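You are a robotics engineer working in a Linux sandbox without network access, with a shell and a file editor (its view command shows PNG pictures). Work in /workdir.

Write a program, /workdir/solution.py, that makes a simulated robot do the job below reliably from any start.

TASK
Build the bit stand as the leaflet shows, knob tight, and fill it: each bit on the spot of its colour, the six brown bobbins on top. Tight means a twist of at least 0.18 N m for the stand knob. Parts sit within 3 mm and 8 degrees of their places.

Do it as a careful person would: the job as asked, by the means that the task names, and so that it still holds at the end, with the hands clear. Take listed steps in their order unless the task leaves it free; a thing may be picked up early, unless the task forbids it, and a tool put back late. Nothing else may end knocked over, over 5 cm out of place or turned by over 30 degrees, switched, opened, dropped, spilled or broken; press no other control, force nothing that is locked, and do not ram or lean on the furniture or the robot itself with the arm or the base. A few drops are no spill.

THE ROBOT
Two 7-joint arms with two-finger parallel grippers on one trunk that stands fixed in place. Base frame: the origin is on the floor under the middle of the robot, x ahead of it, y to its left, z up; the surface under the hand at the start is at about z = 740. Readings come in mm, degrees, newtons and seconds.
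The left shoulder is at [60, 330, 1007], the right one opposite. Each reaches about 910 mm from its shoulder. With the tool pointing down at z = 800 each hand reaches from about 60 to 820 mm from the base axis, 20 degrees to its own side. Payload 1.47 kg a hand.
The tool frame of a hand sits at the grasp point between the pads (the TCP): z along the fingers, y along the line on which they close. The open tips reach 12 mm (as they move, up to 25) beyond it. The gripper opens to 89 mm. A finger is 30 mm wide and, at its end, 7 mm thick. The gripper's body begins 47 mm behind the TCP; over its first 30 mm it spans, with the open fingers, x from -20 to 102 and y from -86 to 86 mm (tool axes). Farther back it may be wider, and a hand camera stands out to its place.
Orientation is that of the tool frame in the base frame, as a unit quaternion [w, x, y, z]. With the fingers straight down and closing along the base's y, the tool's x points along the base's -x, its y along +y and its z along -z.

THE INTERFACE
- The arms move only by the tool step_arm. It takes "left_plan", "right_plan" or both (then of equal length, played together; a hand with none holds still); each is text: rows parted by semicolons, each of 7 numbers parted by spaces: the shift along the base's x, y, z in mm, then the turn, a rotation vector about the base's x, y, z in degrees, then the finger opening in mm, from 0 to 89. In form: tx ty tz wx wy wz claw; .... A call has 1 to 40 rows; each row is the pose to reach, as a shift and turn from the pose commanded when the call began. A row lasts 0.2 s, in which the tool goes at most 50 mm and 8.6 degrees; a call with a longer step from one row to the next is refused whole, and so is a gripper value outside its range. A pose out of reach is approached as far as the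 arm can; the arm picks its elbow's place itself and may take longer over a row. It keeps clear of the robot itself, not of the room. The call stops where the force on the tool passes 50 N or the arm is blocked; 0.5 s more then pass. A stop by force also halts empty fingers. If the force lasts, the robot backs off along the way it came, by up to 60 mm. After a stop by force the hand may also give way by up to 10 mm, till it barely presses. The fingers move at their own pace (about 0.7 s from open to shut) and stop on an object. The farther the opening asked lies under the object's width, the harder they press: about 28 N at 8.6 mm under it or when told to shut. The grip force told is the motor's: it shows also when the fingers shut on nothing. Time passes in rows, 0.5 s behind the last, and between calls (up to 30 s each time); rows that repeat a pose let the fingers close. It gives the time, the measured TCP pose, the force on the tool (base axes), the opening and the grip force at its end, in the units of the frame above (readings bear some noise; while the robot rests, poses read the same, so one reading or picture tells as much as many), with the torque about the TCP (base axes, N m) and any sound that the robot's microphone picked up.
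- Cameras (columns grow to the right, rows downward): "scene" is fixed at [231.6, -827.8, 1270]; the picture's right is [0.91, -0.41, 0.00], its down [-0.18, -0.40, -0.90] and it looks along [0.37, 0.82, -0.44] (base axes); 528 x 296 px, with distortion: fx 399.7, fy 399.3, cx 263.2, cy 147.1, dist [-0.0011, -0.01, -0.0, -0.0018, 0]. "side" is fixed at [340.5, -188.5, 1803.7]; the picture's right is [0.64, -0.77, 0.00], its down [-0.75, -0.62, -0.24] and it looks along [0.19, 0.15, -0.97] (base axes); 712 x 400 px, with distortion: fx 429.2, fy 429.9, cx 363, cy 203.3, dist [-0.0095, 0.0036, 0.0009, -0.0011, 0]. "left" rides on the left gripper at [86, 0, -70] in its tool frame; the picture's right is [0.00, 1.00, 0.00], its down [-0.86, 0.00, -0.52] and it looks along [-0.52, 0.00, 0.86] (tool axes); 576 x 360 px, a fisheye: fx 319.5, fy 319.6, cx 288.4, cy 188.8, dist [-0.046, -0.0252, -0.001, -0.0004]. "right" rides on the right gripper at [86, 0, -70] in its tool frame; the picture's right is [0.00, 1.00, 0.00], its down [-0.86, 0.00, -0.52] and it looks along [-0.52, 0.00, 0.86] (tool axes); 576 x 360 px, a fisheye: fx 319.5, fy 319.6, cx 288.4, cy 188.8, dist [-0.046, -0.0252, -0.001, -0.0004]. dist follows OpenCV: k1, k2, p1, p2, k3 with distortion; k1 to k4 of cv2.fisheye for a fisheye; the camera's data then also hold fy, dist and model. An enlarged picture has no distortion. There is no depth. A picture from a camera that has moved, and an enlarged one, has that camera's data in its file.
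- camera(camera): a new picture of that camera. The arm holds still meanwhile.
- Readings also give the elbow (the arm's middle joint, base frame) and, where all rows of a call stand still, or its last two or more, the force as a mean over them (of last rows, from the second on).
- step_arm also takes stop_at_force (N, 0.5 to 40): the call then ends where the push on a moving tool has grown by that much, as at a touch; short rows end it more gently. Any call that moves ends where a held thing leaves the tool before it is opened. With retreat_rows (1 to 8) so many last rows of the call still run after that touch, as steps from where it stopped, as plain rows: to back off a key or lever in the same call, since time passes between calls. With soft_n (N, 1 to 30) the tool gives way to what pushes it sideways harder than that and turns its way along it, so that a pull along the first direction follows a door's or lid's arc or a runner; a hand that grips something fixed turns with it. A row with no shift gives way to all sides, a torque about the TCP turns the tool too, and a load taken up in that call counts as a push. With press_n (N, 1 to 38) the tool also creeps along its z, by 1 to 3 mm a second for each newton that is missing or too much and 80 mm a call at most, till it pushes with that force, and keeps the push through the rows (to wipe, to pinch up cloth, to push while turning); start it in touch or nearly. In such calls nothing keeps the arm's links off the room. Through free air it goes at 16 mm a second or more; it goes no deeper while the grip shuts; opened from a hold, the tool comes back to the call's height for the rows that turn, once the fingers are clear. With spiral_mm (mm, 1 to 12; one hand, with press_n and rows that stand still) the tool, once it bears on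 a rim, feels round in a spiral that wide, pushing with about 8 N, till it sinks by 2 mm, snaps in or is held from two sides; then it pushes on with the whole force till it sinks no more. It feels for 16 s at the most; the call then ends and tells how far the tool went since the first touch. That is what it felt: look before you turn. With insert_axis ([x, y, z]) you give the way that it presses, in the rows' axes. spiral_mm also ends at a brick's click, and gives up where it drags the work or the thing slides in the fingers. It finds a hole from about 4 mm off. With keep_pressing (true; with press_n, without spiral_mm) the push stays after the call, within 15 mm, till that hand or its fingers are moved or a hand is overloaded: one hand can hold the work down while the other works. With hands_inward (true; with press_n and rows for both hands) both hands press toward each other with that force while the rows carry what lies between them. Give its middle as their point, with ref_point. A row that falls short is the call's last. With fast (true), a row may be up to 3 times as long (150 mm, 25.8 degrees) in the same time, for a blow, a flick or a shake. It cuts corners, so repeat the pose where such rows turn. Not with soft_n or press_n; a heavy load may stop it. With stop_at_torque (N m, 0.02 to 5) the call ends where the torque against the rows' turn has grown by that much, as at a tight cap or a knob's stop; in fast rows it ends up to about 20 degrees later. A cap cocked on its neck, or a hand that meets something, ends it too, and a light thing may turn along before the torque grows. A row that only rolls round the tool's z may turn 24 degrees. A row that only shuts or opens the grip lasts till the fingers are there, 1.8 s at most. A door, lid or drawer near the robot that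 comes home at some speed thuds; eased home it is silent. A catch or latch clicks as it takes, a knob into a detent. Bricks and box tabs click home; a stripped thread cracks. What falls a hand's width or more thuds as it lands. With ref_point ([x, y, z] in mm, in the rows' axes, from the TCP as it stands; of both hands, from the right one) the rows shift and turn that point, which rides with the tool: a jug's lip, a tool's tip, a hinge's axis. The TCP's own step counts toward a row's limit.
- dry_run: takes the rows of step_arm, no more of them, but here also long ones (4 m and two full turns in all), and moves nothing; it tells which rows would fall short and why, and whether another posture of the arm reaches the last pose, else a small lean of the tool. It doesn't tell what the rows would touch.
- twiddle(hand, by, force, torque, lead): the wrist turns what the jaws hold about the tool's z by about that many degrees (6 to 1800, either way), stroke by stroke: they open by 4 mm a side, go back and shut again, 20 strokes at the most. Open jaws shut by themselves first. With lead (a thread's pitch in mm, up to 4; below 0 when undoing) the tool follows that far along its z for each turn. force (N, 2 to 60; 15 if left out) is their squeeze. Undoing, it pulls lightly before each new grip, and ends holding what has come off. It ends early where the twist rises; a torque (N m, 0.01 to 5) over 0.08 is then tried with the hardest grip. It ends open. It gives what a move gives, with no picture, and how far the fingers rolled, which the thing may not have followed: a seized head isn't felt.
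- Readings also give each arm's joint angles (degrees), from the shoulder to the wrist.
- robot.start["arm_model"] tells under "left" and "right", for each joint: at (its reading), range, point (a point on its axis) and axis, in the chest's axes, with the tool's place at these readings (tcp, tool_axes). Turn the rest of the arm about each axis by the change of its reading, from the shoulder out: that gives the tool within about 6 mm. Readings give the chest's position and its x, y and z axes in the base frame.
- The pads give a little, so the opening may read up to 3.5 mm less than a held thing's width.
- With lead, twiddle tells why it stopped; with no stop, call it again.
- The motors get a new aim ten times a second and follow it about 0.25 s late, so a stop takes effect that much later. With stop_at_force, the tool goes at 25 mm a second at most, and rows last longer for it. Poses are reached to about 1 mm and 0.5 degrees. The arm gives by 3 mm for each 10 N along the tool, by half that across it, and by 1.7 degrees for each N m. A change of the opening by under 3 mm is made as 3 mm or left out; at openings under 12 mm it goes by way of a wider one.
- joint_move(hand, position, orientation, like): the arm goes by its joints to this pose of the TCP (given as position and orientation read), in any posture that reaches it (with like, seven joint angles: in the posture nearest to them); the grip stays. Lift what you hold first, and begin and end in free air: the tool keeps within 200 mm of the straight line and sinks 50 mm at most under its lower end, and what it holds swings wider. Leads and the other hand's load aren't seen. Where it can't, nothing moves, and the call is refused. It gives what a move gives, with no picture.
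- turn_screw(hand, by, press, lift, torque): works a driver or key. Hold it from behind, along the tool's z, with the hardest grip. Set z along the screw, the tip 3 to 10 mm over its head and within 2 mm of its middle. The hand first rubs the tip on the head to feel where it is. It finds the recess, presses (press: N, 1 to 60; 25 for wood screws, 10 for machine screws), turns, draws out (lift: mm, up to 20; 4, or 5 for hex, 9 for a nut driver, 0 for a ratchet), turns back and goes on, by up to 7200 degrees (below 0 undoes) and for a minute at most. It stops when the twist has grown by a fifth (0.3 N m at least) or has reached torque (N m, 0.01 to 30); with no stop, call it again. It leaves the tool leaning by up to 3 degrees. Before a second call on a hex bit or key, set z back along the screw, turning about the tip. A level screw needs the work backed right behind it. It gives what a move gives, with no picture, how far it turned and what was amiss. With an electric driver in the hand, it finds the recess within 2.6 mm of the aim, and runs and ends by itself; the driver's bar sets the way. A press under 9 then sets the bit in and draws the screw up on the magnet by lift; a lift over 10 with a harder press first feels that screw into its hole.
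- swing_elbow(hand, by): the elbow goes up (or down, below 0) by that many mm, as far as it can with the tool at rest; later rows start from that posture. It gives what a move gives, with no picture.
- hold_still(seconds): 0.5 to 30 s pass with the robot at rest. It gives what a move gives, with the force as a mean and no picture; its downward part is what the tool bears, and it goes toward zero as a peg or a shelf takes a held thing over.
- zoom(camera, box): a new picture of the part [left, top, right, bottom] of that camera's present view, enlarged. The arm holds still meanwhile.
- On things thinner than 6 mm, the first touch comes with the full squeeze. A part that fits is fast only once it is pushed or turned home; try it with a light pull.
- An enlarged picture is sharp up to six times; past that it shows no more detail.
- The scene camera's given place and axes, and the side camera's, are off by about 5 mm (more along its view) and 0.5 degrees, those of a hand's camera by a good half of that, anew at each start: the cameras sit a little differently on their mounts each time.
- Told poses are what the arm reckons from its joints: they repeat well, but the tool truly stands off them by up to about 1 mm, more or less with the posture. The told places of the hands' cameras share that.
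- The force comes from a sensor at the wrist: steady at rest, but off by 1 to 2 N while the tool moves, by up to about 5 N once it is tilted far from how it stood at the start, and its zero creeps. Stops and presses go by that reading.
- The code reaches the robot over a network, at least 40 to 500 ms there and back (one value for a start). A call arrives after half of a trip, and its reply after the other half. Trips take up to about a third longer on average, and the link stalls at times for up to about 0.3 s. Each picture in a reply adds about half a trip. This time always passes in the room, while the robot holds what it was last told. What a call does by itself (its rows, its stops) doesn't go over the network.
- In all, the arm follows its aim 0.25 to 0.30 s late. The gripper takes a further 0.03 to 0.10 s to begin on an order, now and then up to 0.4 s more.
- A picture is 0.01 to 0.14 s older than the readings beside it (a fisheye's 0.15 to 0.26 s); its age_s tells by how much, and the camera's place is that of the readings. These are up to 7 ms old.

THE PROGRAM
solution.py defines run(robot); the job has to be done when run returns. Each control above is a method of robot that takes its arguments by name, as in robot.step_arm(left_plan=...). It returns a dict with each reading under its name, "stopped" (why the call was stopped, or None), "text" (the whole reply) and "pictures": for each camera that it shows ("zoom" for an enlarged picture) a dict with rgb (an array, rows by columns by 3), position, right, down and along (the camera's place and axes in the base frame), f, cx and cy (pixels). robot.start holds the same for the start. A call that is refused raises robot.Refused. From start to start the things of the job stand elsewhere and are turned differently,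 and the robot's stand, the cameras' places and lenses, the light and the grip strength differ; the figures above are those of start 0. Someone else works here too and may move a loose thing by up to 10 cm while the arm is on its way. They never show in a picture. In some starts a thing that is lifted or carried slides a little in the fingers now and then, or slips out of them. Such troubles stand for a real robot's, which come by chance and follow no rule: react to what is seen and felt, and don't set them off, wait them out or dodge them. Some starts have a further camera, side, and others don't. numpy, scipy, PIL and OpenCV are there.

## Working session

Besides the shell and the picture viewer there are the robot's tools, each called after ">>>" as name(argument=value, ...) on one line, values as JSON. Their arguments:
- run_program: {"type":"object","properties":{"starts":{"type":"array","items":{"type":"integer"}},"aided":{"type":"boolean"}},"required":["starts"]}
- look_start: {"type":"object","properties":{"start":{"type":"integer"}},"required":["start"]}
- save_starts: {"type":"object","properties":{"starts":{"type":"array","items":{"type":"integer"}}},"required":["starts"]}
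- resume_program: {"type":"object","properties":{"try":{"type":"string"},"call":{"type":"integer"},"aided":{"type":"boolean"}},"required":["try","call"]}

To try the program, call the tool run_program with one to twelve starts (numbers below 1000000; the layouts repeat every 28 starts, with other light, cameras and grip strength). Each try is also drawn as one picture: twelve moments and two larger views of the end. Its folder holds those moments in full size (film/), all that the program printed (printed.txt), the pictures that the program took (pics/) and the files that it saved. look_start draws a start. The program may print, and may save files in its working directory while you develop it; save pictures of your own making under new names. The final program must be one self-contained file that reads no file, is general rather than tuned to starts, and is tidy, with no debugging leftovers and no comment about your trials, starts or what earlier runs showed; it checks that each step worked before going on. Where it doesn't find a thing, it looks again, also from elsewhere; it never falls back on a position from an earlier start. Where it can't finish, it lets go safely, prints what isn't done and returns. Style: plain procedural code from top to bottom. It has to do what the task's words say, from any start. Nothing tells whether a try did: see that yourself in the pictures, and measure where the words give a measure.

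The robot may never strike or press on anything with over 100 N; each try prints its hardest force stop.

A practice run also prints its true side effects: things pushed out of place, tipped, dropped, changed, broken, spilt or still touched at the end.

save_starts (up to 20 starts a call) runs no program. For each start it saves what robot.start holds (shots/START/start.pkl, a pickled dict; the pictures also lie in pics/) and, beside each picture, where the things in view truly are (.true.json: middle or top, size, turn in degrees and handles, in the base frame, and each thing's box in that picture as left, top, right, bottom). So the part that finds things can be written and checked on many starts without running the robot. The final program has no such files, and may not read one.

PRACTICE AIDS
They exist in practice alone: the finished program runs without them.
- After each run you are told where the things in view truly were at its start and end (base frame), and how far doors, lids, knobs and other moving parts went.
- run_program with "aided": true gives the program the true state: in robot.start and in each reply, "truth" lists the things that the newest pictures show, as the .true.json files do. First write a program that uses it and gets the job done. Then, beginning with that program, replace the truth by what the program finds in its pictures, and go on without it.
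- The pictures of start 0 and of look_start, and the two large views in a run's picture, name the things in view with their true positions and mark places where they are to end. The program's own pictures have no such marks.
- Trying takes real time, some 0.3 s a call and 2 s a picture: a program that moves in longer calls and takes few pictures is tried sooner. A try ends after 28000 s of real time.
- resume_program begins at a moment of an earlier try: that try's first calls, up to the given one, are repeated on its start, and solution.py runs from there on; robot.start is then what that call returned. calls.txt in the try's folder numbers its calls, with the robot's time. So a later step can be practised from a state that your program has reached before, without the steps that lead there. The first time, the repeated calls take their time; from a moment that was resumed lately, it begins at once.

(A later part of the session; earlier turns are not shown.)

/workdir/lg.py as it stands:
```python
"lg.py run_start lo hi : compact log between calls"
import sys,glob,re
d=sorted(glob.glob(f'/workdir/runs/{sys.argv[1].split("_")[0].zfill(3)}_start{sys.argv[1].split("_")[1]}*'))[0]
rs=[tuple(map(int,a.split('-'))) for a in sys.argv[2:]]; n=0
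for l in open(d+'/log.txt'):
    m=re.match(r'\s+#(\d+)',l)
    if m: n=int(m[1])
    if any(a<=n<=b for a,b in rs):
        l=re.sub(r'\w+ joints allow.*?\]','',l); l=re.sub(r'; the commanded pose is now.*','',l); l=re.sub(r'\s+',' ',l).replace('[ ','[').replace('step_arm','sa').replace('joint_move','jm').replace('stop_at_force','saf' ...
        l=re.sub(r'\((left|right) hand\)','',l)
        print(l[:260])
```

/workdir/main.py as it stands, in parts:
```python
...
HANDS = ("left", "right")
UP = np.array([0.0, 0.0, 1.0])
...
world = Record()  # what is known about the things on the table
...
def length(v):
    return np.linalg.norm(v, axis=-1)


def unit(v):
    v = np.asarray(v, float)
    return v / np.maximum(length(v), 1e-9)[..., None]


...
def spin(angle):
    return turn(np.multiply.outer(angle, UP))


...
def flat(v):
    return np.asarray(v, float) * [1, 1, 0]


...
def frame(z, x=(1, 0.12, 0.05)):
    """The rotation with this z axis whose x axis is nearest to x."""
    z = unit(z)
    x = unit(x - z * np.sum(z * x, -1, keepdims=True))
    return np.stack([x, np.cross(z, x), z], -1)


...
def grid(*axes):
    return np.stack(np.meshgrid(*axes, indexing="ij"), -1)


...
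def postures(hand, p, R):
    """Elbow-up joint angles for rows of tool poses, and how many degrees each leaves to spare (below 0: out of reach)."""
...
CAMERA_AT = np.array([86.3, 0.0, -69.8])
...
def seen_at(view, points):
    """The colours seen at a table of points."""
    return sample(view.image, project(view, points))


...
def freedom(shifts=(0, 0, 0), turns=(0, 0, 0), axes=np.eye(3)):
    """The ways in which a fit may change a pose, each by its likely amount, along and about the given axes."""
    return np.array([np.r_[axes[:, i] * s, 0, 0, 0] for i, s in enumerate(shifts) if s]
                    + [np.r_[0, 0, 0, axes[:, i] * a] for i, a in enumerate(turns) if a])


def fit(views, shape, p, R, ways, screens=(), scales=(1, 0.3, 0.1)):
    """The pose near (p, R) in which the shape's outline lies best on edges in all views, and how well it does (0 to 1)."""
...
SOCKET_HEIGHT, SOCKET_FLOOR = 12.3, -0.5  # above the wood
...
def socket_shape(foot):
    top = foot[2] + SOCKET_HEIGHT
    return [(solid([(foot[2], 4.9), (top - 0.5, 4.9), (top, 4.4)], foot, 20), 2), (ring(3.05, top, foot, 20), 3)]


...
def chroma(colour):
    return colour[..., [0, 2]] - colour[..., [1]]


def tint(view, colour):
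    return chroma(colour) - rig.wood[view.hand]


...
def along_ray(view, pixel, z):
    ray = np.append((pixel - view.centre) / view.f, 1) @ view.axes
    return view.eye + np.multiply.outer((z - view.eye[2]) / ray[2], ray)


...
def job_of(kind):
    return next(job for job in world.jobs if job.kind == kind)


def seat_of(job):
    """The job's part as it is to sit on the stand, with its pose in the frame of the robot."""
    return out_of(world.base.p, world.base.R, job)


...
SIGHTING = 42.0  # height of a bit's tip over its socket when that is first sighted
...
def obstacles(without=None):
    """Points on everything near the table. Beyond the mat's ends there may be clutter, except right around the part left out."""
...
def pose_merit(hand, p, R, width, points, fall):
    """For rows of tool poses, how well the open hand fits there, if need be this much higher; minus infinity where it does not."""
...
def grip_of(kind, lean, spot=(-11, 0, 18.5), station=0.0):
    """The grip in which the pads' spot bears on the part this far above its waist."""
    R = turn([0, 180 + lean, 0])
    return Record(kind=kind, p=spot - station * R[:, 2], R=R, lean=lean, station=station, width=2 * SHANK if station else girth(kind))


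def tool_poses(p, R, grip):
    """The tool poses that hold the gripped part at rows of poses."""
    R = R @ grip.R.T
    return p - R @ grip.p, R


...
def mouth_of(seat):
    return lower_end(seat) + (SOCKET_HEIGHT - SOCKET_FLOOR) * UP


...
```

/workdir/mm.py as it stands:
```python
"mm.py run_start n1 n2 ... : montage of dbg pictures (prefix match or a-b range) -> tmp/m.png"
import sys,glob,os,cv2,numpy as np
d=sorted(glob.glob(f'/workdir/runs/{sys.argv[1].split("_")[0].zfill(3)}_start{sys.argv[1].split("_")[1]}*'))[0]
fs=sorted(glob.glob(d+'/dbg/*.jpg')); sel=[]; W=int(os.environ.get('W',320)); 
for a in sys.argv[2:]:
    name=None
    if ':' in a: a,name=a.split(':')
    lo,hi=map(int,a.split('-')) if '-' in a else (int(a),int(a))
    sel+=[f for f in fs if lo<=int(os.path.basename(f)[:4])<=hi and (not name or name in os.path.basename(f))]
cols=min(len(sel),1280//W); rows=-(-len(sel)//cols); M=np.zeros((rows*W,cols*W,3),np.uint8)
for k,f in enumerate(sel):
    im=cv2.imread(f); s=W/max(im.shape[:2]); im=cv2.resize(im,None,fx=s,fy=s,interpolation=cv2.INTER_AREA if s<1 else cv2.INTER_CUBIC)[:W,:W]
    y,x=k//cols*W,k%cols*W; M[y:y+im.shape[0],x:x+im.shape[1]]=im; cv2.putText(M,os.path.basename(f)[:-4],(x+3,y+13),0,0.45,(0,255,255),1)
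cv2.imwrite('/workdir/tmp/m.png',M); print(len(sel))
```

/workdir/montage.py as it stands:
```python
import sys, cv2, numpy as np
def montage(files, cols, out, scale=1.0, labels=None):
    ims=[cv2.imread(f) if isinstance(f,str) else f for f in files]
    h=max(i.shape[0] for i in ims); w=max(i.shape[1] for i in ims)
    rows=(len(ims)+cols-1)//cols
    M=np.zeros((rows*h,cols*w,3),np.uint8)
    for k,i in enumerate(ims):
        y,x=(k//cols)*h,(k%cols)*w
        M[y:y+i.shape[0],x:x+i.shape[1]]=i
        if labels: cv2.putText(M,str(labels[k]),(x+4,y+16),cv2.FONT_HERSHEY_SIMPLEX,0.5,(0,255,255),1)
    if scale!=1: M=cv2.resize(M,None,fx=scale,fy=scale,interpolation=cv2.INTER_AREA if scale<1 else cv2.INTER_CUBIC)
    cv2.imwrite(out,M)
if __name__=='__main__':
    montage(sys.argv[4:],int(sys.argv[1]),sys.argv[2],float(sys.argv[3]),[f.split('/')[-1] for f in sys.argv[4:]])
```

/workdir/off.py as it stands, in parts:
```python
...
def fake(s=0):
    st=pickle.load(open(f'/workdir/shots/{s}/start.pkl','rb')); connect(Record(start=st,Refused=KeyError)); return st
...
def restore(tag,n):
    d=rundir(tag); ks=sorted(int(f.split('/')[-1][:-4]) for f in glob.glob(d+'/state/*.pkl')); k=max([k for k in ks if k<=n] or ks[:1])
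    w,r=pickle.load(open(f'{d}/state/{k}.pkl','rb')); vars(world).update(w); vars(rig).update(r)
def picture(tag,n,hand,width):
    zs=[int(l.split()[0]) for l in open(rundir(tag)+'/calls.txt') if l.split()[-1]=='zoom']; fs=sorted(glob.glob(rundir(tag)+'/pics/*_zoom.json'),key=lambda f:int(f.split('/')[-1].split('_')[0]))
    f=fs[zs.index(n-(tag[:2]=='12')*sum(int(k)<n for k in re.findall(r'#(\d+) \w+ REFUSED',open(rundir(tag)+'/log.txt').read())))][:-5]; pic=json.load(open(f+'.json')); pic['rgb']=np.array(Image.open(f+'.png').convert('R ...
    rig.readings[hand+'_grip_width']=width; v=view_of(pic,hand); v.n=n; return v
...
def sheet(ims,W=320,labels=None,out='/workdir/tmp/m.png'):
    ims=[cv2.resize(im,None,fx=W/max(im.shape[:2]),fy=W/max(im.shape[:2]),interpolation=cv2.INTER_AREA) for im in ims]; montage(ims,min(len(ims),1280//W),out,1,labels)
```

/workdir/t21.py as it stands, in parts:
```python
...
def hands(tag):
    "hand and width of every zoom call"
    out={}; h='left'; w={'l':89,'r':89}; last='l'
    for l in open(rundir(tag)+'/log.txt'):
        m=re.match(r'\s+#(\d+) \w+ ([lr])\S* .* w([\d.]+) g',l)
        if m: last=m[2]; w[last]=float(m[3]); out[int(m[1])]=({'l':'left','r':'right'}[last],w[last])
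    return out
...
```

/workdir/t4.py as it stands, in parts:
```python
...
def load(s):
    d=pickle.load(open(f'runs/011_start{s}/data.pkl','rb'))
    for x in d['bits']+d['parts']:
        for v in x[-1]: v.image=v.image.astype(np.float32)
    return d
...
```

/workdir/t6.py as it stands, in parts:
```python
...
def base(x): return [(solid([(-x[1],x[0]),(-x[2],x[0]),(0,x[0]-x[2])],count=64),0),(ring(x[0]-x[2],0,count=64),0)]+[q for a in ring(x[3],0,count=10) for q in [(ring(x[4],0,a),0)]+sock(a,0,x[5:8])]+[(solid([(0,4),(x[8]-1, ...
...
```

```bash
cd /workdir; W=420 python mm.py 22_32 566 570 580 599 605 609-610; cp tmp/m.png tmp/m1.png;  W=420 python mm.py 22_34 597 602 609 614 618-620
```

```text
6
5
```

View /workdir/tmp/m1.png

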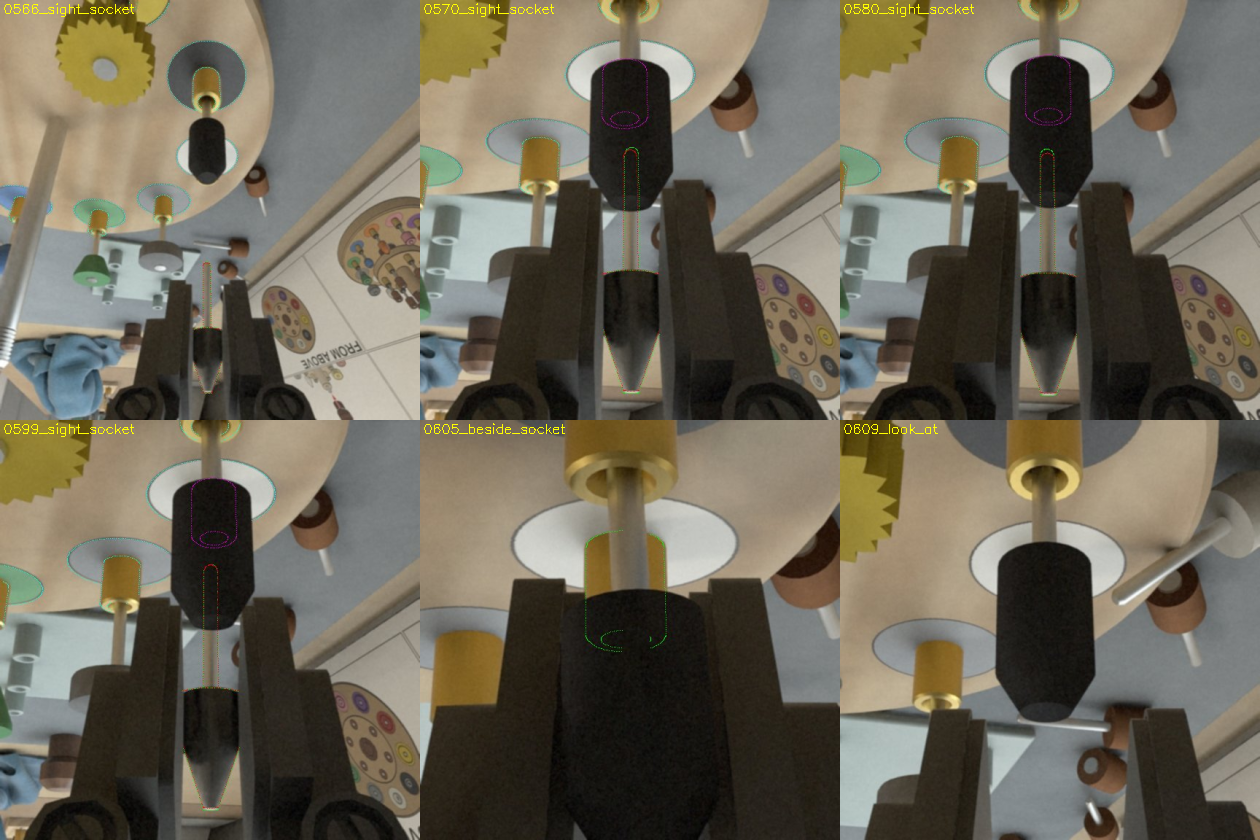

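View /workdir/tmp/m.png

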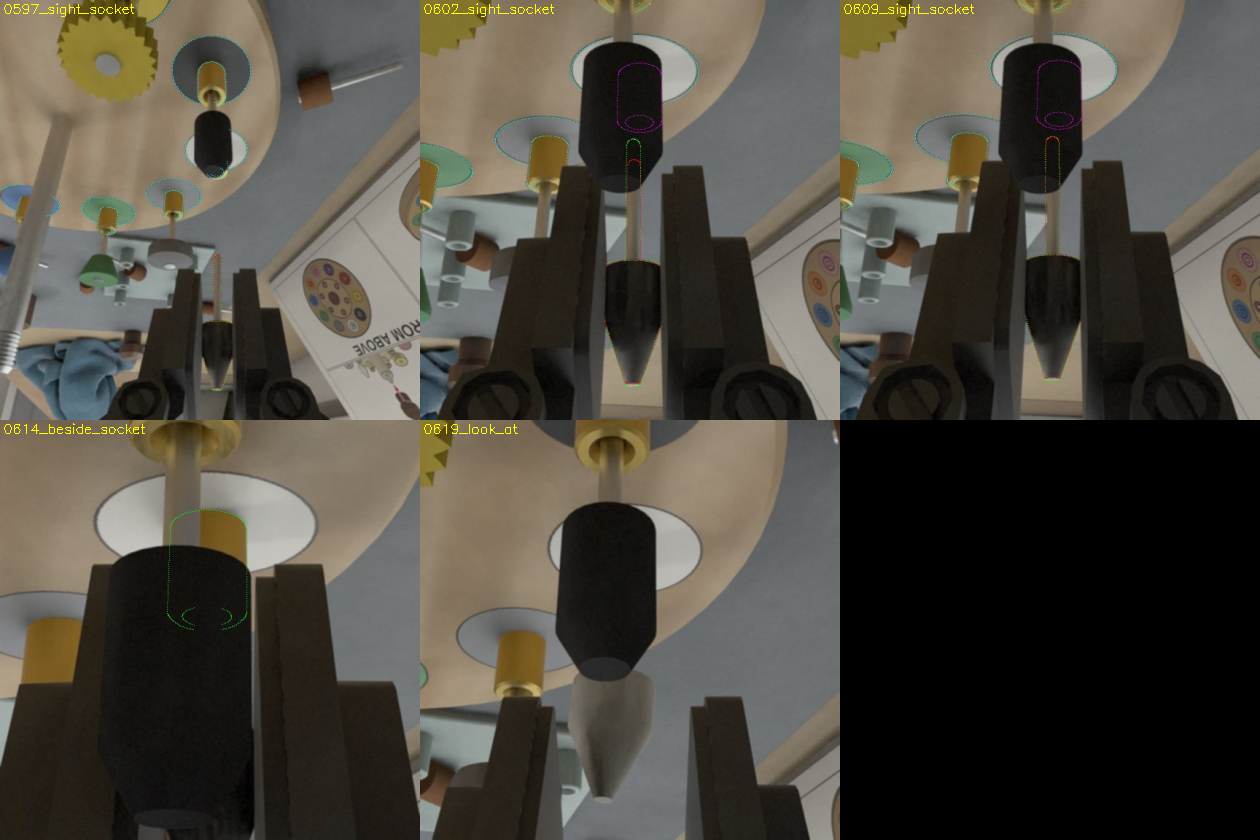

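```bash
cd /workdir; cat > t45.py <<'E'
import glob,re,numpy as np
for d in sorted(glob.glob('runs/022_start*')):
    L=open(d+'/log.txt').read().split('\n'); job=None; out=[]; prev=''
    for i,l in enumerate(L):
        m=re.match(r'=== (\w+)',l)
        if m: job=m[1]
        m=re.search(r'fit sight_mouth n\[(\d+)\] d\[(.*?)\].* s([\d.]+)',l)
        if m and 'sight_stand' in prev:
            dd=np.array(m[2].split(),float); sunk=[x for x in L[i+1:i+9] if 'sunk' in x]; 
            z=float(sunk[-1].split('[')[1][:-1].split()[2]) if sunk else np.nan
            out.append(f'{job[:2]}{float(m[3])*100:.0f}/{np.linalg.norm(dd):.1f}'+('' if z>5 else '!'))
        prev=l
    print(d[-2:],' '.join(out))
E
python t45.py; grep -h "beside True" runs/022*/log.txt | wc -l; grep -h " tip " runs/022*/log.txt | grep -v "0. 0. 0." | wc -l
cat > t46.py <<'E'
from off import *
def terms(hand,job,grip):
    seat = seat_of(job); angles = np.arange(0, 360, 5)
    p, R = tool_poses(seat.p, seat.R @ spin(angles), grip); points = obstacles()
    merit, p = pose_merit(hand, p, R, grip.width, points, 10)
    sp=postures(hand, p + (SOCKET_HEIGHT + SIGHTING) * UP, R)[1]
    mouth = mouth_of(seat); high = points[points[:, 2] > mouth[2] + 5] - mouth
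    sight = unit(p + R @ CAMERA_AT - mouth)
    misses = np.sqrt(np.maximum(length(high) ** 2 - np.maximum(sight @ high.T, 0) ** 2, 0)).min(1, initial=8)
    for a,m,s,mi,r in zip(angles,merit,sp,misses,R):
        if m>-np.inf: print(f'  {a}: m{m:.1f} sp{s:.0f} miss{mi:.1f} side{3*min(abs(r[1,1])-.7,0):.1f}',end='')
    print()
fake(32); restore('22_32',541)
for hand in HANDS:
  for lean in (20,25,30,35):
    print(hand,lean); terms(hand,job_of('white'),grip_of('white',lean,(-11,0,18.5)))
E
python t46.py
```

```text
28 gr78/0.1 gr76/0.1 bl84/0.0 or71/0.1 pi76/0.2! pi75/0.2 pu78/0.3 re70/0.2 ye64/0.1 re73/0.4 wh79/0.6
29 gr77/0.3 gr81/0.4 bl78/0.4 or61/0.3 pi74/0.4 pu75/0.5 re67/0.6 ye70/0.1 bl73/0.3 wh77/0.2 br70/0.9 br69/1.2 br71/1.0 br74/0.9 br69/0.7 br78/1.2 br78/1.2
30 gr78/0.2 gr75/0.3 bl77/0.3 or67/0.2 pi80/0.2 pu80/0.3 re76/0.4 ye63/0.0 bl65/0.3 wh33/1.9 br68/0.9 br66/1.2 br68/1.2 br73/1.0! br72/0.9 br73/0.8 br73/1.3
31 gr77/0.1 gr79/0.2 gr78/0.1 gr76/0.2 bl85/0.0 or72/0.3 pi77/0.2 pu85/0.2 re71/0.5 ye64/0.2 bl68/0.4 wh29/1.8! wh28/1.8! wh35/1.9 br68/0.9 br77/1.0 br69/1.0 br78/1.2 br75/0.4 br77/1.1
32 gr75/0.1 gr82/0.3 bl84/0.4 or70/0.5 pi77/0.5 pu80/0.2 re73/0.3 ye61/0.0 bl73/0.3 wh39/1.9! wh36/2.1! wh39/1.9! wh40/1.6 wh78/0.2 br68/0.8 br70/1.1 br69/0.8 br80/1.0 br68/1.0 br73/1.3 br72/1.1 br71/1.3 br69/1.3
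33 gr78/0.2 gr79/0.0 bl85/0.1 or68/0.1 pi80/0.2 pu79/0.1 re71/0.3 ye66/0.1 bl70/0.2 wh78/0.2! wh74/0.2 br69/0.9 br72/1.1 br69/1.1 br73/0.9 br69/1.1
34 gr76/0.2 gr76/0.2 bl81/0.2 or65/0.0 pi69/0.2 pu85/0.1 re74/0.4 ye65/0.2 bl61/0.5 wh34/1.2! wh32/1.4 br69/0.8 br76/1.1 br67/1.1 br68/1.1 br64/1.0 br73/1.2
35 gr78/0.2 gr74/0.2 bl79/0.2 or70/0.2 pi73/0.2 pu83/0.3 re69/0.6 ye64/0.0 bl65/0.6 wh31/1.1 wh31/1.7 wh32/0.3 wh32/1.9 wh31/0.2! wh30/0.2! wh28/0.3! wh33/1.1! wh30/0.8 wh34/1.2! wh34/0.8! wh31/0.5! wh31/0.6 wh33/0.2! wh76/0.2 br67/1.2 br68/1.0 br67/1.2 br71/0.9 br66/1.3 br76/1.3
36 gr80/0.3 gr75/0.1 bl73/0.2 or73/0.1 pi76/0.2 pu76/0.2 re71/0.4 ye64/0.3 bl67/0.4 wh78/0.2 br69/0.8 br70/1.1 br75/1.0 br68/1.1 br70/0.9 br73/1.2
37 gr71/0.1 gr72/0.2 bl75/0.2 or64/0.3 pi72/0.2 pu84/0.6 re75/0.6 ye70/0.6 bl69/0.4 wh78/0.4 br69/1.0 br67/0.9 br69/0.8 br75/0.9 br70/0.8 br69/1.4
38 gr76/0.1 gr74/0.2 bl73/0.5 or70/0.4 pi80/0.1! pi80/0.1 pu76/0.0 re71/0.3 ye67/0.4 bl71/0.1 wh78/0.1 br70/0.8 br77/1.0 br72/1.3 br76/1.2 br72/1.0 br73/1.3
39 gr79/0.1 gr77/0.0 bl85/0.1 or70/0.2 pi80/0.1 pu73/0.1 re68/0.4 bl68/0.3 wh37/2.2 wh37/0.7 wh34/1.6! wh32/1.9 wh85/0.0
14
17
left 20
  250: m3.6 sp5 miss8.0 side-1.1  255: m2.9 sp17 miss8.0 side-1.3  270: m3.2 sp34 miss6.7 side-2.1  275: m3.6 sp38 miss3.4 side-1.8  280: m4.0 sp42 miss0.2 side-1.6  285: m3.4 sp45 miss1.5 side-1.3
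left 25
  250: m3.0 sp8 miss8.0 side-1.1  280: m3.3 sp47 miss0.7 side-1.6  285: m3.9 sp50 miss1.6 side-1.3
left 30
  285: m3.4 sp54 miss0.9 side-1.3  290: m3.5 sp57 miss0.8 side-1.1
left 35

right 20
  75: m3.3 sp56 miss2.1 side-1.3  285: m2.9 sp2 miss1.5 side-1.3
right 25

right 30
  290: m2.9 sp3 miss0.8 side-1.1
right 35
```

```bash
cd /workdir; grep -h -B1 "fit sight_mouth" runs/022_start3[0-8]/log.txt | grep -A1 sight_stand | grep sight_mouth | awk -F'd\\[' '{print $2}' | grep -E "s0\.[678]" | cut -d']' -f1 | awk '{n=sqrt($1*$1+$2*$2+$3*$3); if(n>0.75) print}' | head -24 | paste - - - -; cat > t47.py <<'E'
from off import *
ims=[];labs=[]
for d in sorted(glob.glob('runs/022_start*')):
    L=open(d+'/log.txt').read().split('\n')
    for i,l in enumerate(L):
        if 'beside True' in l:
            n=int(re.search(r'n\[(\d+)\]',L[i-1])[1]); ims.append(cv2.imread(f'{d}/dbg/{n:04d}_beside_socket.jpg')); labs.append(f'{d[-2:]}_{n} '+L[i-2].strip()[4:]+L[i-1][-6:])
sheet(ims,320,labs)
E
python t47.py
```

```text
-0.52  0.17  0.73	-0.17 -0.62  0.96	-0.34  0.57  0.95	 0.16 -0.42  0.87
 0.13 -0.36  0.82	0.19 0.44 0.66	0.71 0.07 1.11	-0.42  0.2   0.79
-0.14 -0.62  0.83	-0.23  0.4   0.84	 0.33 -0.57  1.03	0.56 0.16 0.91
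-0.39  0.17  0.65	-0.24 -0.62  0.93	-0.08  0.45  0.68	 0.21 -0.45  0.82
0.49 0.14 0.82	 0.44 -0.68  0.98	 0.51 -0.24  0.96	 0.6  -0.31  1.09
 0.57 -0.36  1.06	-0.43  0.24  0.75	-0.15  0.66  0.86	-0.25 -0.57  0.92
```

View /workdir/tmp/m.png

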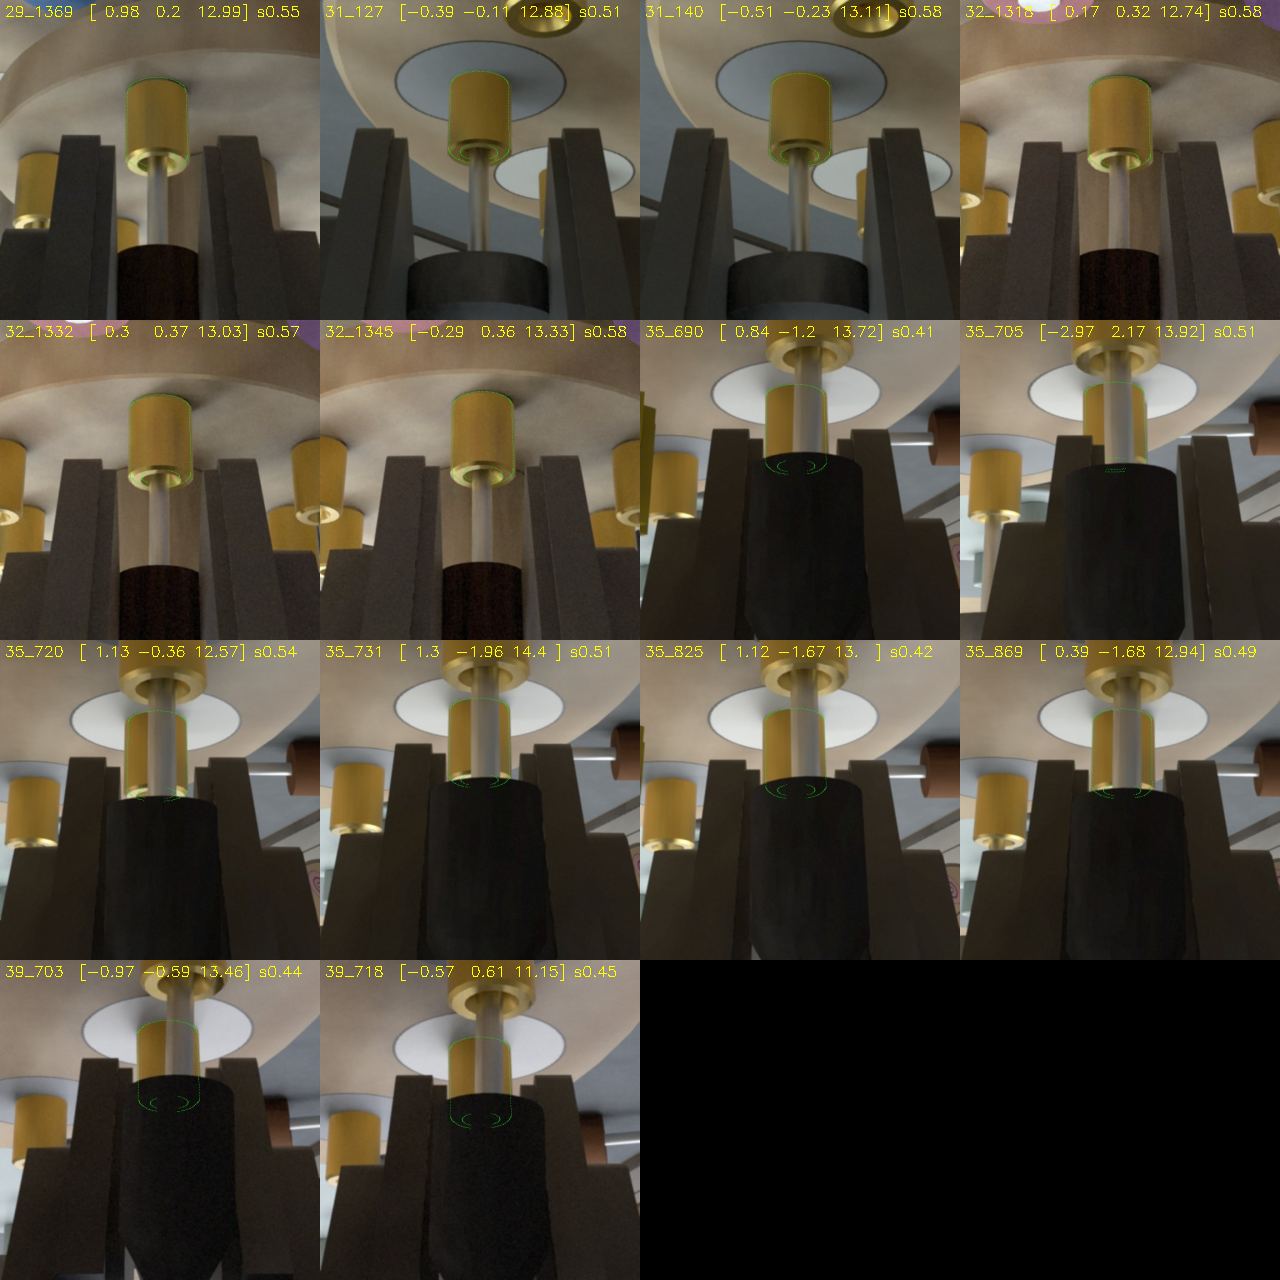

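```bash
cd /workdir; grep -l beside t3*.py t4*.py; cat t21.py | head -20; cat t40.py
```

```text
t39.py
t47.py
from off import *
import sys,os
from multiprocessing import Pool
def hands(tag):
    "hand and width of every zoom call"
    out={}; h='left'; w={'l':89,'r':89}; last='l'
    for l in open(rundir(tag)+'/log.txt'):
        m=re.match(r'\s+#(\d+) \w+ ([lr])\S* .* w([\d.]+) g',l)
        if m: last=m[2]; w[last]=float(m[3]); out[int(m[1])]=({'l':'left','r':'right'}[last],w[last])
    return out
def work(tag):
    fake(int(tag.split('_')[1])); H=hands(tag); res=[]
    ns=[int(f[:4]) for f in sorted(os.listdir(rundir(tag)+'/dbg')) if 'peer' in f and int(f[:4])>20]
    for n in ns[:70]:
        restore(tag,n); h,w=H[max(k for k in H if k<n)]
        v=picture(tag,n,h,w)
        for p in detect([v],set(TINTS)):
            shape=SHAPES[p.kind]; X,N=outline(v,shape,p.p,p.R)
            if len(X)<20: continue
            pr=edge_profiles(v,X,N,2); c=pr[:,pr.shape[1]//2-1:pr.shape[1]//2+2].max(1)
from off import *
fake(7); restore('21_7',125)
for ns in ([125,128],[157]):
    vs=[picture('21_7',n,'left',88.6) for n in ns]
    for v in vs: print([along_ray(v,px,755).round()[:2] for k,px in hints(v) if k=='grey'])
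    v=vs[0]; px=project(v,np.array([489,14,755.]))
    print([(g.p,g.R[:,2],g.score) for g in best_poses(vs,'grey',px)])
    for p in detect(vs,{'grey'}): print(p.p,p.R[:,2],p.score,wholeness(vs,p),mean_credit(vs,p))
fake(11); restore('21_11',772)
for ns in ([772,775],[807,810]):
    vs=[picture('21_11',n,'left',88.6) for n in ns]
    for p in detect(vs,{'green','white'}): print(p.kind,p.p,p.R[:,2],p.score,mean_credit(vs,p),[shank_sheen(v,p.kind,p.p[None],p.R[None,:,2]) for v in vs],[np.median(likeness(v,p.kind,seen_at(v,(p.p+ring(4,0))[None]))) for v in vs],[np.median(tint(v,seen_at(v,(p.p+ring(4,0))[None]))[0],0) for v in vs])
```

```bash
cd /workdir; cat t39.py; cat t38.py | head -40
```

```text
from off import *
D=pickle.load(open('tmp/mouths.pkl','rb')); last=None; n=[0,0,0]
for e,res in D:
    if e['tag']!=last: fake(int(e['tag'].split('_')[1])); restore(e['tag'],100); last=e['tag']
    for k,(v,mo,sc) in enumerate(res):
        M.look=lambda *a:v; M.sight_mouth=lambda v,m:m; rig.grip=Record(hand='left')
        b=beside_socket(mo); n[k]+=b
        if k==1 and b or k==0 and not b: print(k,e['tag'],e['n'],e['second']['kind'])
print(n,len(D))
from off import *
V=pickle.load(open('tmp/pushviews.pkl','rb'))
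def overshoot(views,grip,mode):
    ends=np.arange(-3,3.01,.1); tip=lower_end(grip)
    def clarity(spots,normals):
        marks=[]
        for view in views:
            part=out_of(view.tcp,view.tool,grip); axes=frame(lower_end(part)-view.eye,-part.R[:,2])[:,:2].T
            points=lower_end(part)+(spots+ends[:,None,None]*[1,0])@axes
            jump=length(np.subtract(*(sample(view.image,project(view,points+k*normals@axes)) for k in(.3,-.3))))
            marks.append(jump/(jump+.1))
        return np.sqrt(np.prod(marks,0)) if mode%2 else np.min(marks,0)
    def walls(a,b): return np.sqrt(np.prod([clarity(grid(np.linspace(a,b,9),[s*SHANK]).reshape(-1,2),np.array([0,s])).mean(1) for s in(-1,1)],0))
    normals=heading(np.arange(-60,61,20))[:,:2]
    cap=np.exp(np.log(clarity(normals*1.4-[1.15,0],normals)+.03).mean(1))
    m=cap+walls(-2.6,-1)-(.6 if mode<2 else 1)*walls(.6,2.2)-.015*ends**2
    return ends[m.argmax()],m.max(),m.max()-m[abs(ends)<.25].max()
for e,r in V:
    for k in r: r[k][0].image=r[k][0].image.astype(np.float32)
A=np.array([[overshoot([r['first'][0],r['second'][0]],within(r['second'][0].tcp,r['second'][0].tool,r['second'][1]),mode) for mode in range(4)] for e,r in V])
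for (e,r),a in zip(V,A):
    if np.abs(a[:,0]).max()>.45: print(e['tag'],e['n'],e['second']['kind'],'IN' if e['sunk'][2]>5 else 'ms',a[:,0],a[:,1],a[:,2])
```

```bash
cd /workdir; cat > t48.py <<'E'
from off import *
from t21 import hands
def marks(view,mouth):
    sight = (mouth - view.eye) / length(flat(mouth - view.eye))
    def strips(asides, heights):
        return seen_at(view, mouth + grid(asides, heights) @ np.array([np.cross(UP, sight), UP]))
    rim = np.arange(-1.5 * sight[2], 0.5 - 4.9 * sight[2], 0.1)
    j=(strips([-0.4, 0, 0.4], rim + 0.25) - strips([-0.4, 0, 0.4], rim - 0.25)).mean(0); k=length(j).argmax()
    left, middle, right = tint(view, strips([-2.8, 0, 2.8], np.arange(-8, -3.4, 0.5)))[..., 1].mean(1)
    far=np.arange(-3.4*sight[2],-4.9*sight[2],.1)
    rb=tint(view,strips([-.4,0,.4],far))[...,1].mean()
    return np.array([length(j).max(),rim[k]/-sight[2],np.abs(chroma(j)[:,1]).max(),min(left,right),middle-min(left,right),rb-min(left,right)])
D=pickle.load(open('tmp/mouths.pkl','rb')); last=None; good=[]
for e,res in D:
    if e['tag']!=last: fake(int(e['tag'].split('_')[1])); restore(e['tag'],100); last=e['tag']
    for k,(v,mo,sc) in enumerate(res):
        if k==1:
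            m=marks(v,mo)
            if m[0]>.3 or m[4]>.3: print(e['tag'],e['n'],e['second']['kind'],m)
            else: good.append(m)
print(np.percentile(good,[0,5,50,95,100],axis=0))
for tag,n in (('22_29',1369),('22_31',127),('22_31',140),('22_32',1318),('22_32',1332),('22_32',1345)):
    fake(int(tag[3:])); restore(tag,n); H=hands(tag); v=picture(tag,n,*H[max(k for k in H if k<n)]); mo=along_ray(v,v.centre,world.base.p[2]+(12.3 if n<500 else 54.5))
    mo=fit([v],socket_shape(-SOCKET_HEIGHT*UP),mo,np.eye(3),freedom((2,2,0),axes=frame(mo-v.eye)))[0]
    print(tag,n,marks(v,mo))
E
python t48.py
```

```text
21_0 120 grey [ 0.32  1.5   0.08 -0.72 -0.02  0.57]
21_1 96 grey [ 0.72  4.38  0.27 -0.77  0.09  0.54]
21_13 448 red [ 0.57  4.27  0.17 -0.65 -0.01  0.29]
21_3 962 brown [ 2.14  2.73  0.49 -1.01  0.31  0.98]
21_4 981 brown [ 0.95  4.61  0.13 -0.65  0.13  0.23]
21_6 1000 brown [ 0.02  2.47  0.01 -0.77  0.76  0.76]
[[ 0.08  1.5   0.02 -0.94 -0.07  0.  ]
 [ 0.1   1.5   0.04 -0.79 -0.01  0.53]
 [ 0.17  1.62  0.07 -0.73  0.06  0.67]
 [ 0.24  3.76  0.12 -0.61  0.15  0.76]
 [ 0.28  6.04  0.16  0.21  0.29  0.84]]
22_29 1369 [ 0.91  3.24  0.63 -0.04  0.01 -0.46]
22_31 127 [ 0.97  4.25  0.22 -0.34  0.34  0.51]
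22_31 140 [ 0.93  4.24  0.22  0.01 -0.01  0.17]
22_32 1318 [ 0.49  4.28  0.36 -0.1   0.02  0.05]
22_32 1332 [ 0.19  5.59  0.14 -0.1   0.03  0.21]
22_32 1345 [ 0.26  4.44  0.2  -0.09  0.03  0.2 ]
```

```bash
cd /workdir; python lg.py 22_28 495-680 | grep -vE "^ #[0-9]+ (jm|sa l[0-9]+ t|sa r[0-9]+ t)| fit |grip <|tip |sunk" | cut -c1-200; W=420 python mm.py 22_28 500-562:peer 666-672
```

```text
 #496 sa l6 {'saf': 5} t928 p[676.4 15.2 872.5] w0.0 g22.6 F[0.6 -0.1 -0.1] M-0.03 J[17 59 5 45 21 81 75] 
black bit: the black part is not in the fingers 
=== black bit call 500 t931 real 1376 cpu 62 
 seat black None 
 stock 3.1s brown78@627,117,761/-0.0 black69@615,-2,778/0.0 
 stock 1.6s black81@614,-3,777/0.0 
 plan_fitting 0.4s <kind=black p=[614.38 -2.61 777.37] R=[-0.91 0.42 0.02] score=0.81> [[left, right], None] 
 plan_shifting 1.2s None 
 plan_shifting 2.0s [left, <kind=red p=[0. 0. 17.] R=[-0.71 0. -0.71] lean=45 station=0>, [583.76 15.95 819.21], z[0.59 0.39 -0.71]] 
 #523 sa l6 {'saf': 5} t974 p[583.6 15.2 851.1] w24.8 g0.0 F[1.2 -1. 0.4] M0.16 J[48 31 -5 103 -57 51 -63] 
 #527 sa l12 {'saf': 3} t979 p[582.9 13.9 818.4] w24.8 g0.0 F[0.9 -1.1 0.5] M0.17 J[49 36 -6 101 -60 52 -60] 
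 #535 sa l6 {'saf': 5} t997 p[707.8 94.4 792.7] w18.8 g27.5 F[0.6 0. -0.5] M-0.05 J[0 50 13 83 48 45 -108] 
 #536 sa l9 {'saf': 2} t1000 p[707.2 94. 777.6] w18.8 g27.8 F[1.1 -0.2 0.2] M-0.08 J[0 52 14 83 48 44 -109] STOP row 9 : touch; the commanded pose now lies on the row's line, as far along as the tool 
 unseat_for 53.1s True 
=== black bit call 538 t1004 real 1466 cpu 72 
 stock 1.8s black79@615,-2,777/-0.0 
 plan_fitting 0.5s <kind=black p=[614.63 -2.31 777.22] R=[-0.91 0.41 -0. ] score=0.79> [[left, right], None] 
 plan_shifting 1.3s [right, <kind=black p=[-10.38 0. 35.5 ] R=[-0.87 0. 0.5 ] lean=120 station=-27>, [636.29 -19.18 801.99], z[-0.36 0.41 -0.84]] 
 #550 sa r6 {'saf': 5} t1034 p[636.3 -19.8 834.2] w8.0 g0.0 F[-1.2 -0.8 -0.1] M-0.07 J[15 59 7 53 24 83 33] 
 #554 sa r12 {'saf': 3} t1040 p[636.7 -17.7 802.4] w8.0 g0.0 F[-1.2 -0.8 -0.3] M-0.06 J[16 57 6 60 24 75 31] 
black bit: the part slipped out of the fingers 
=== black bit call 556 t1043 real 1507 cpu 76 
 stock 1.7s black77@623,11,777/0.0 
 plan_fitting 0.5s <kind=black p=[623.01 10.97 777.42] R=[-0.83 0.56 0.03] score=0.77> [[left, right], None] 
 plan_shifting 1.1s None 
 unseat_for 2.7s False 
 plan_shove 1.3s None 
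black bit: the black part is hemmed in 
=== red bit call 563 t1052 real 1525 cpu 83 
 stock 2.9s red83@704,82,760/0.0 
 plan_fitting 1.0s <kind=red p=[704.42 82.44 760.02] R=[-0.12 0.99 0.01] score=0.83> [[right, left], [left, <kind=red p=[-9. 0. 17.] R=[-0.5 0. -0.87] lean=30 station=0.00>, [703.14 92.48 776.37], z[0
 #572 sa l6 {'saf': 5} t1080 p[703.3 93.1 808.5] w24.8 g0.1 F[1.3 0.2 -0.2] M-0.16 J[-4 51 14 84 65 54 -124] 
 #576 sa l12 {'saf': 3} t1085 p[702.8 93. 775.4] w24.8 g0.0 F[1.1 0.1 -0.2] M-0.14 J[-5 57 15 81 66 55 -128] 
 #584 sa l6 {'saf': 5} t1102 p[584.9 39.2 873.7] w18.4 g27.7 F[1. -1. -0.2] M-0.02 J[21 19 6 117 38 25 111] 
 #589 sa l1 {'saf': 4} t1108 p[585.8 37.6 835.6] w18.4 g27.3 F[1.3 -0.8 -0.1] M-0.04 J[20 24 8 116 42 20 106] 
 #594 sa l33 {'saf': 9, 'soft_n': 1.5} t1119 p[584.6 38.4 821.7] w18.4 g27.6 F[1.3 -0.9 0. ] M-0.03 J[19 26 10 117 44 19 104] 
 #595 sa l9 {'saf': 9, 'soft_n': 1.5} t1121 p[584.9 38.4 817.7] w18.4 g28.3 F[-0.8 0.5 7.2] M-0.07 J[18 26 10 117 45 18 103] 
 beside False 
 seat red (array([-0.56, 0.73, -0.58]), 0.79) 
=== white bit call 603 t1130 real 1652 cpu 86 
 stock 1.3s white75@733,280,757/-0.0 
 plan_fitting 0.4s <kind=white p=[733.1 279.92 756.96] R=[1. -0.09 -0.02] score=0.75> [[right, left], None] 
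 plan_shifting 0.3s [left, <kind=white p=[-6. 0. 20.] R=[1. 0. 0.] lean=-90 station=0>, [739.48 279.35 776.83], z[-0.02 0. -1. ]] 
 #613 sa l6 {'saf': 5} t1153 p[739.3 278.8 809.1] w18.8 g0.0 F[0.9 -0.7 -0.1] M0.0 J[4 54 0 62 0 65 -1] 
 #617 sa l12 {'saf': 3} t1158 p[739.8 279.9 776.4] w18.8 g0.1 F[0.7 -0.9 0.1] M0.0 J[5 56 -1 65 0 60 0] 
 #624 sa l6 {'saf': 5} t1175 p[705.8 236.6 790.7] w11.2 g28.2 F[1. -0.8 0.2] M-0.01 J[10 47 -2 78 3 55 123] 
 #625 sa l9 {'saf': 2} t1178 p[706. 236.4 775.6] w11.2 g28.0 F[1.3 -0.8 0.6] M0.0 J[10 48 -2 78 3 53 123] STOP row 9 : touch; the commanded pose now lies on the row's line, as far along as the tool go
=== white bit call 627 t1182 real 1727 cpu 89 
 stock 1.3s white77@705,229,757/-0.0 
 plan_fitting 0.6s <kind=white p=[705.09 228.78 756.92] R=[-0.45 0.89 -0.01] score=0.77> [[right, left], [left, <kind=white p=[-11. 0. 18.5] R=[-0.5 0. -0.87] lean=30 station=0.00>, [700.29 238.3 775.
 #637 sa l6 {'saf': 5} t1204 p[700.5 237.9 807.3] w18.4 g0.0 F[1.5 -0.6 0.5] M-0.11 J[-15 42 12 100 79 49 -133] 
 #641 sa l12 {'saf': 3} t1210 p[700.4 238. 776.1] w18.4 g0.0 F[1.5 -0.8 -0.4] M-0.1 J[-14 45 12 98 80 46 -135] 
 #649 sa l6 {'saf': 5} t1227 p[686.3 -23.3 868.2] w11.2 g27.8 F[0.8 -0.7 0.3] M-0.07 J[18 62 6 44 27 76 83] 
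 #653 sa l1 {'saf': 4} t1231 p[686.9 -22. 831.5] w11.2 g27.9 F[0.9 -0.6 -0.3] M-0.07 J[18 63 6 46 27 72 81] 
 #656 sa l36 {'saf': 9, 'soft_n': 1.5} t1240 p[687.2 -21.8 817.7] w11.2 g27.7 F[0.8 -0.4 0.1] M-0.07 J[18 64 6 47 27 71 80] 
 #657 sa l9 {'saf': 9, 'soft_n': 1.5} t1243 p[687.5 -21.6 813. ] w11.2 g27.2 F[-1.1 0.7 6.8] M-0.1 J[18 65 6 47 28 70 80] 
 beside False 
 seat white (array([0.61, 0.33, -0.08]), 0.79) 
=== black bit call 665 t1251 real 1828 cpu 92 
 stock 1.5s black66@623,11,777/-0.0 
 plan_fitting 0.5s <kind=black p=[623.36 10.98 777.34] R=[-0.81 0.58 -0.02] score=0.66> [[left, right], None] 
 plan_shifting 1.2s None 
 unseat_for 2.0s False 
 plan_shove 1.1s None 
black bit: the black part is hemmed in 
=== black bit call 672 t1261 real 1844 cpu 98 
 stock 1.5s black70@623,11,777/0.0 
 plan_fitting 0.5s <kind=black p=[623.15 11.26 777.4 ] R=[-0.82 0.57 0.03] score=0.70> [[left, right], None] 
 plan_shifting 1.8s None 
 unseat_for 2.3s False 
 plan_shove 1.1s None 
black bit: the black part is hemmed in 
=== black bit call 678 t1275 real 1864 cpu 105 
11
```

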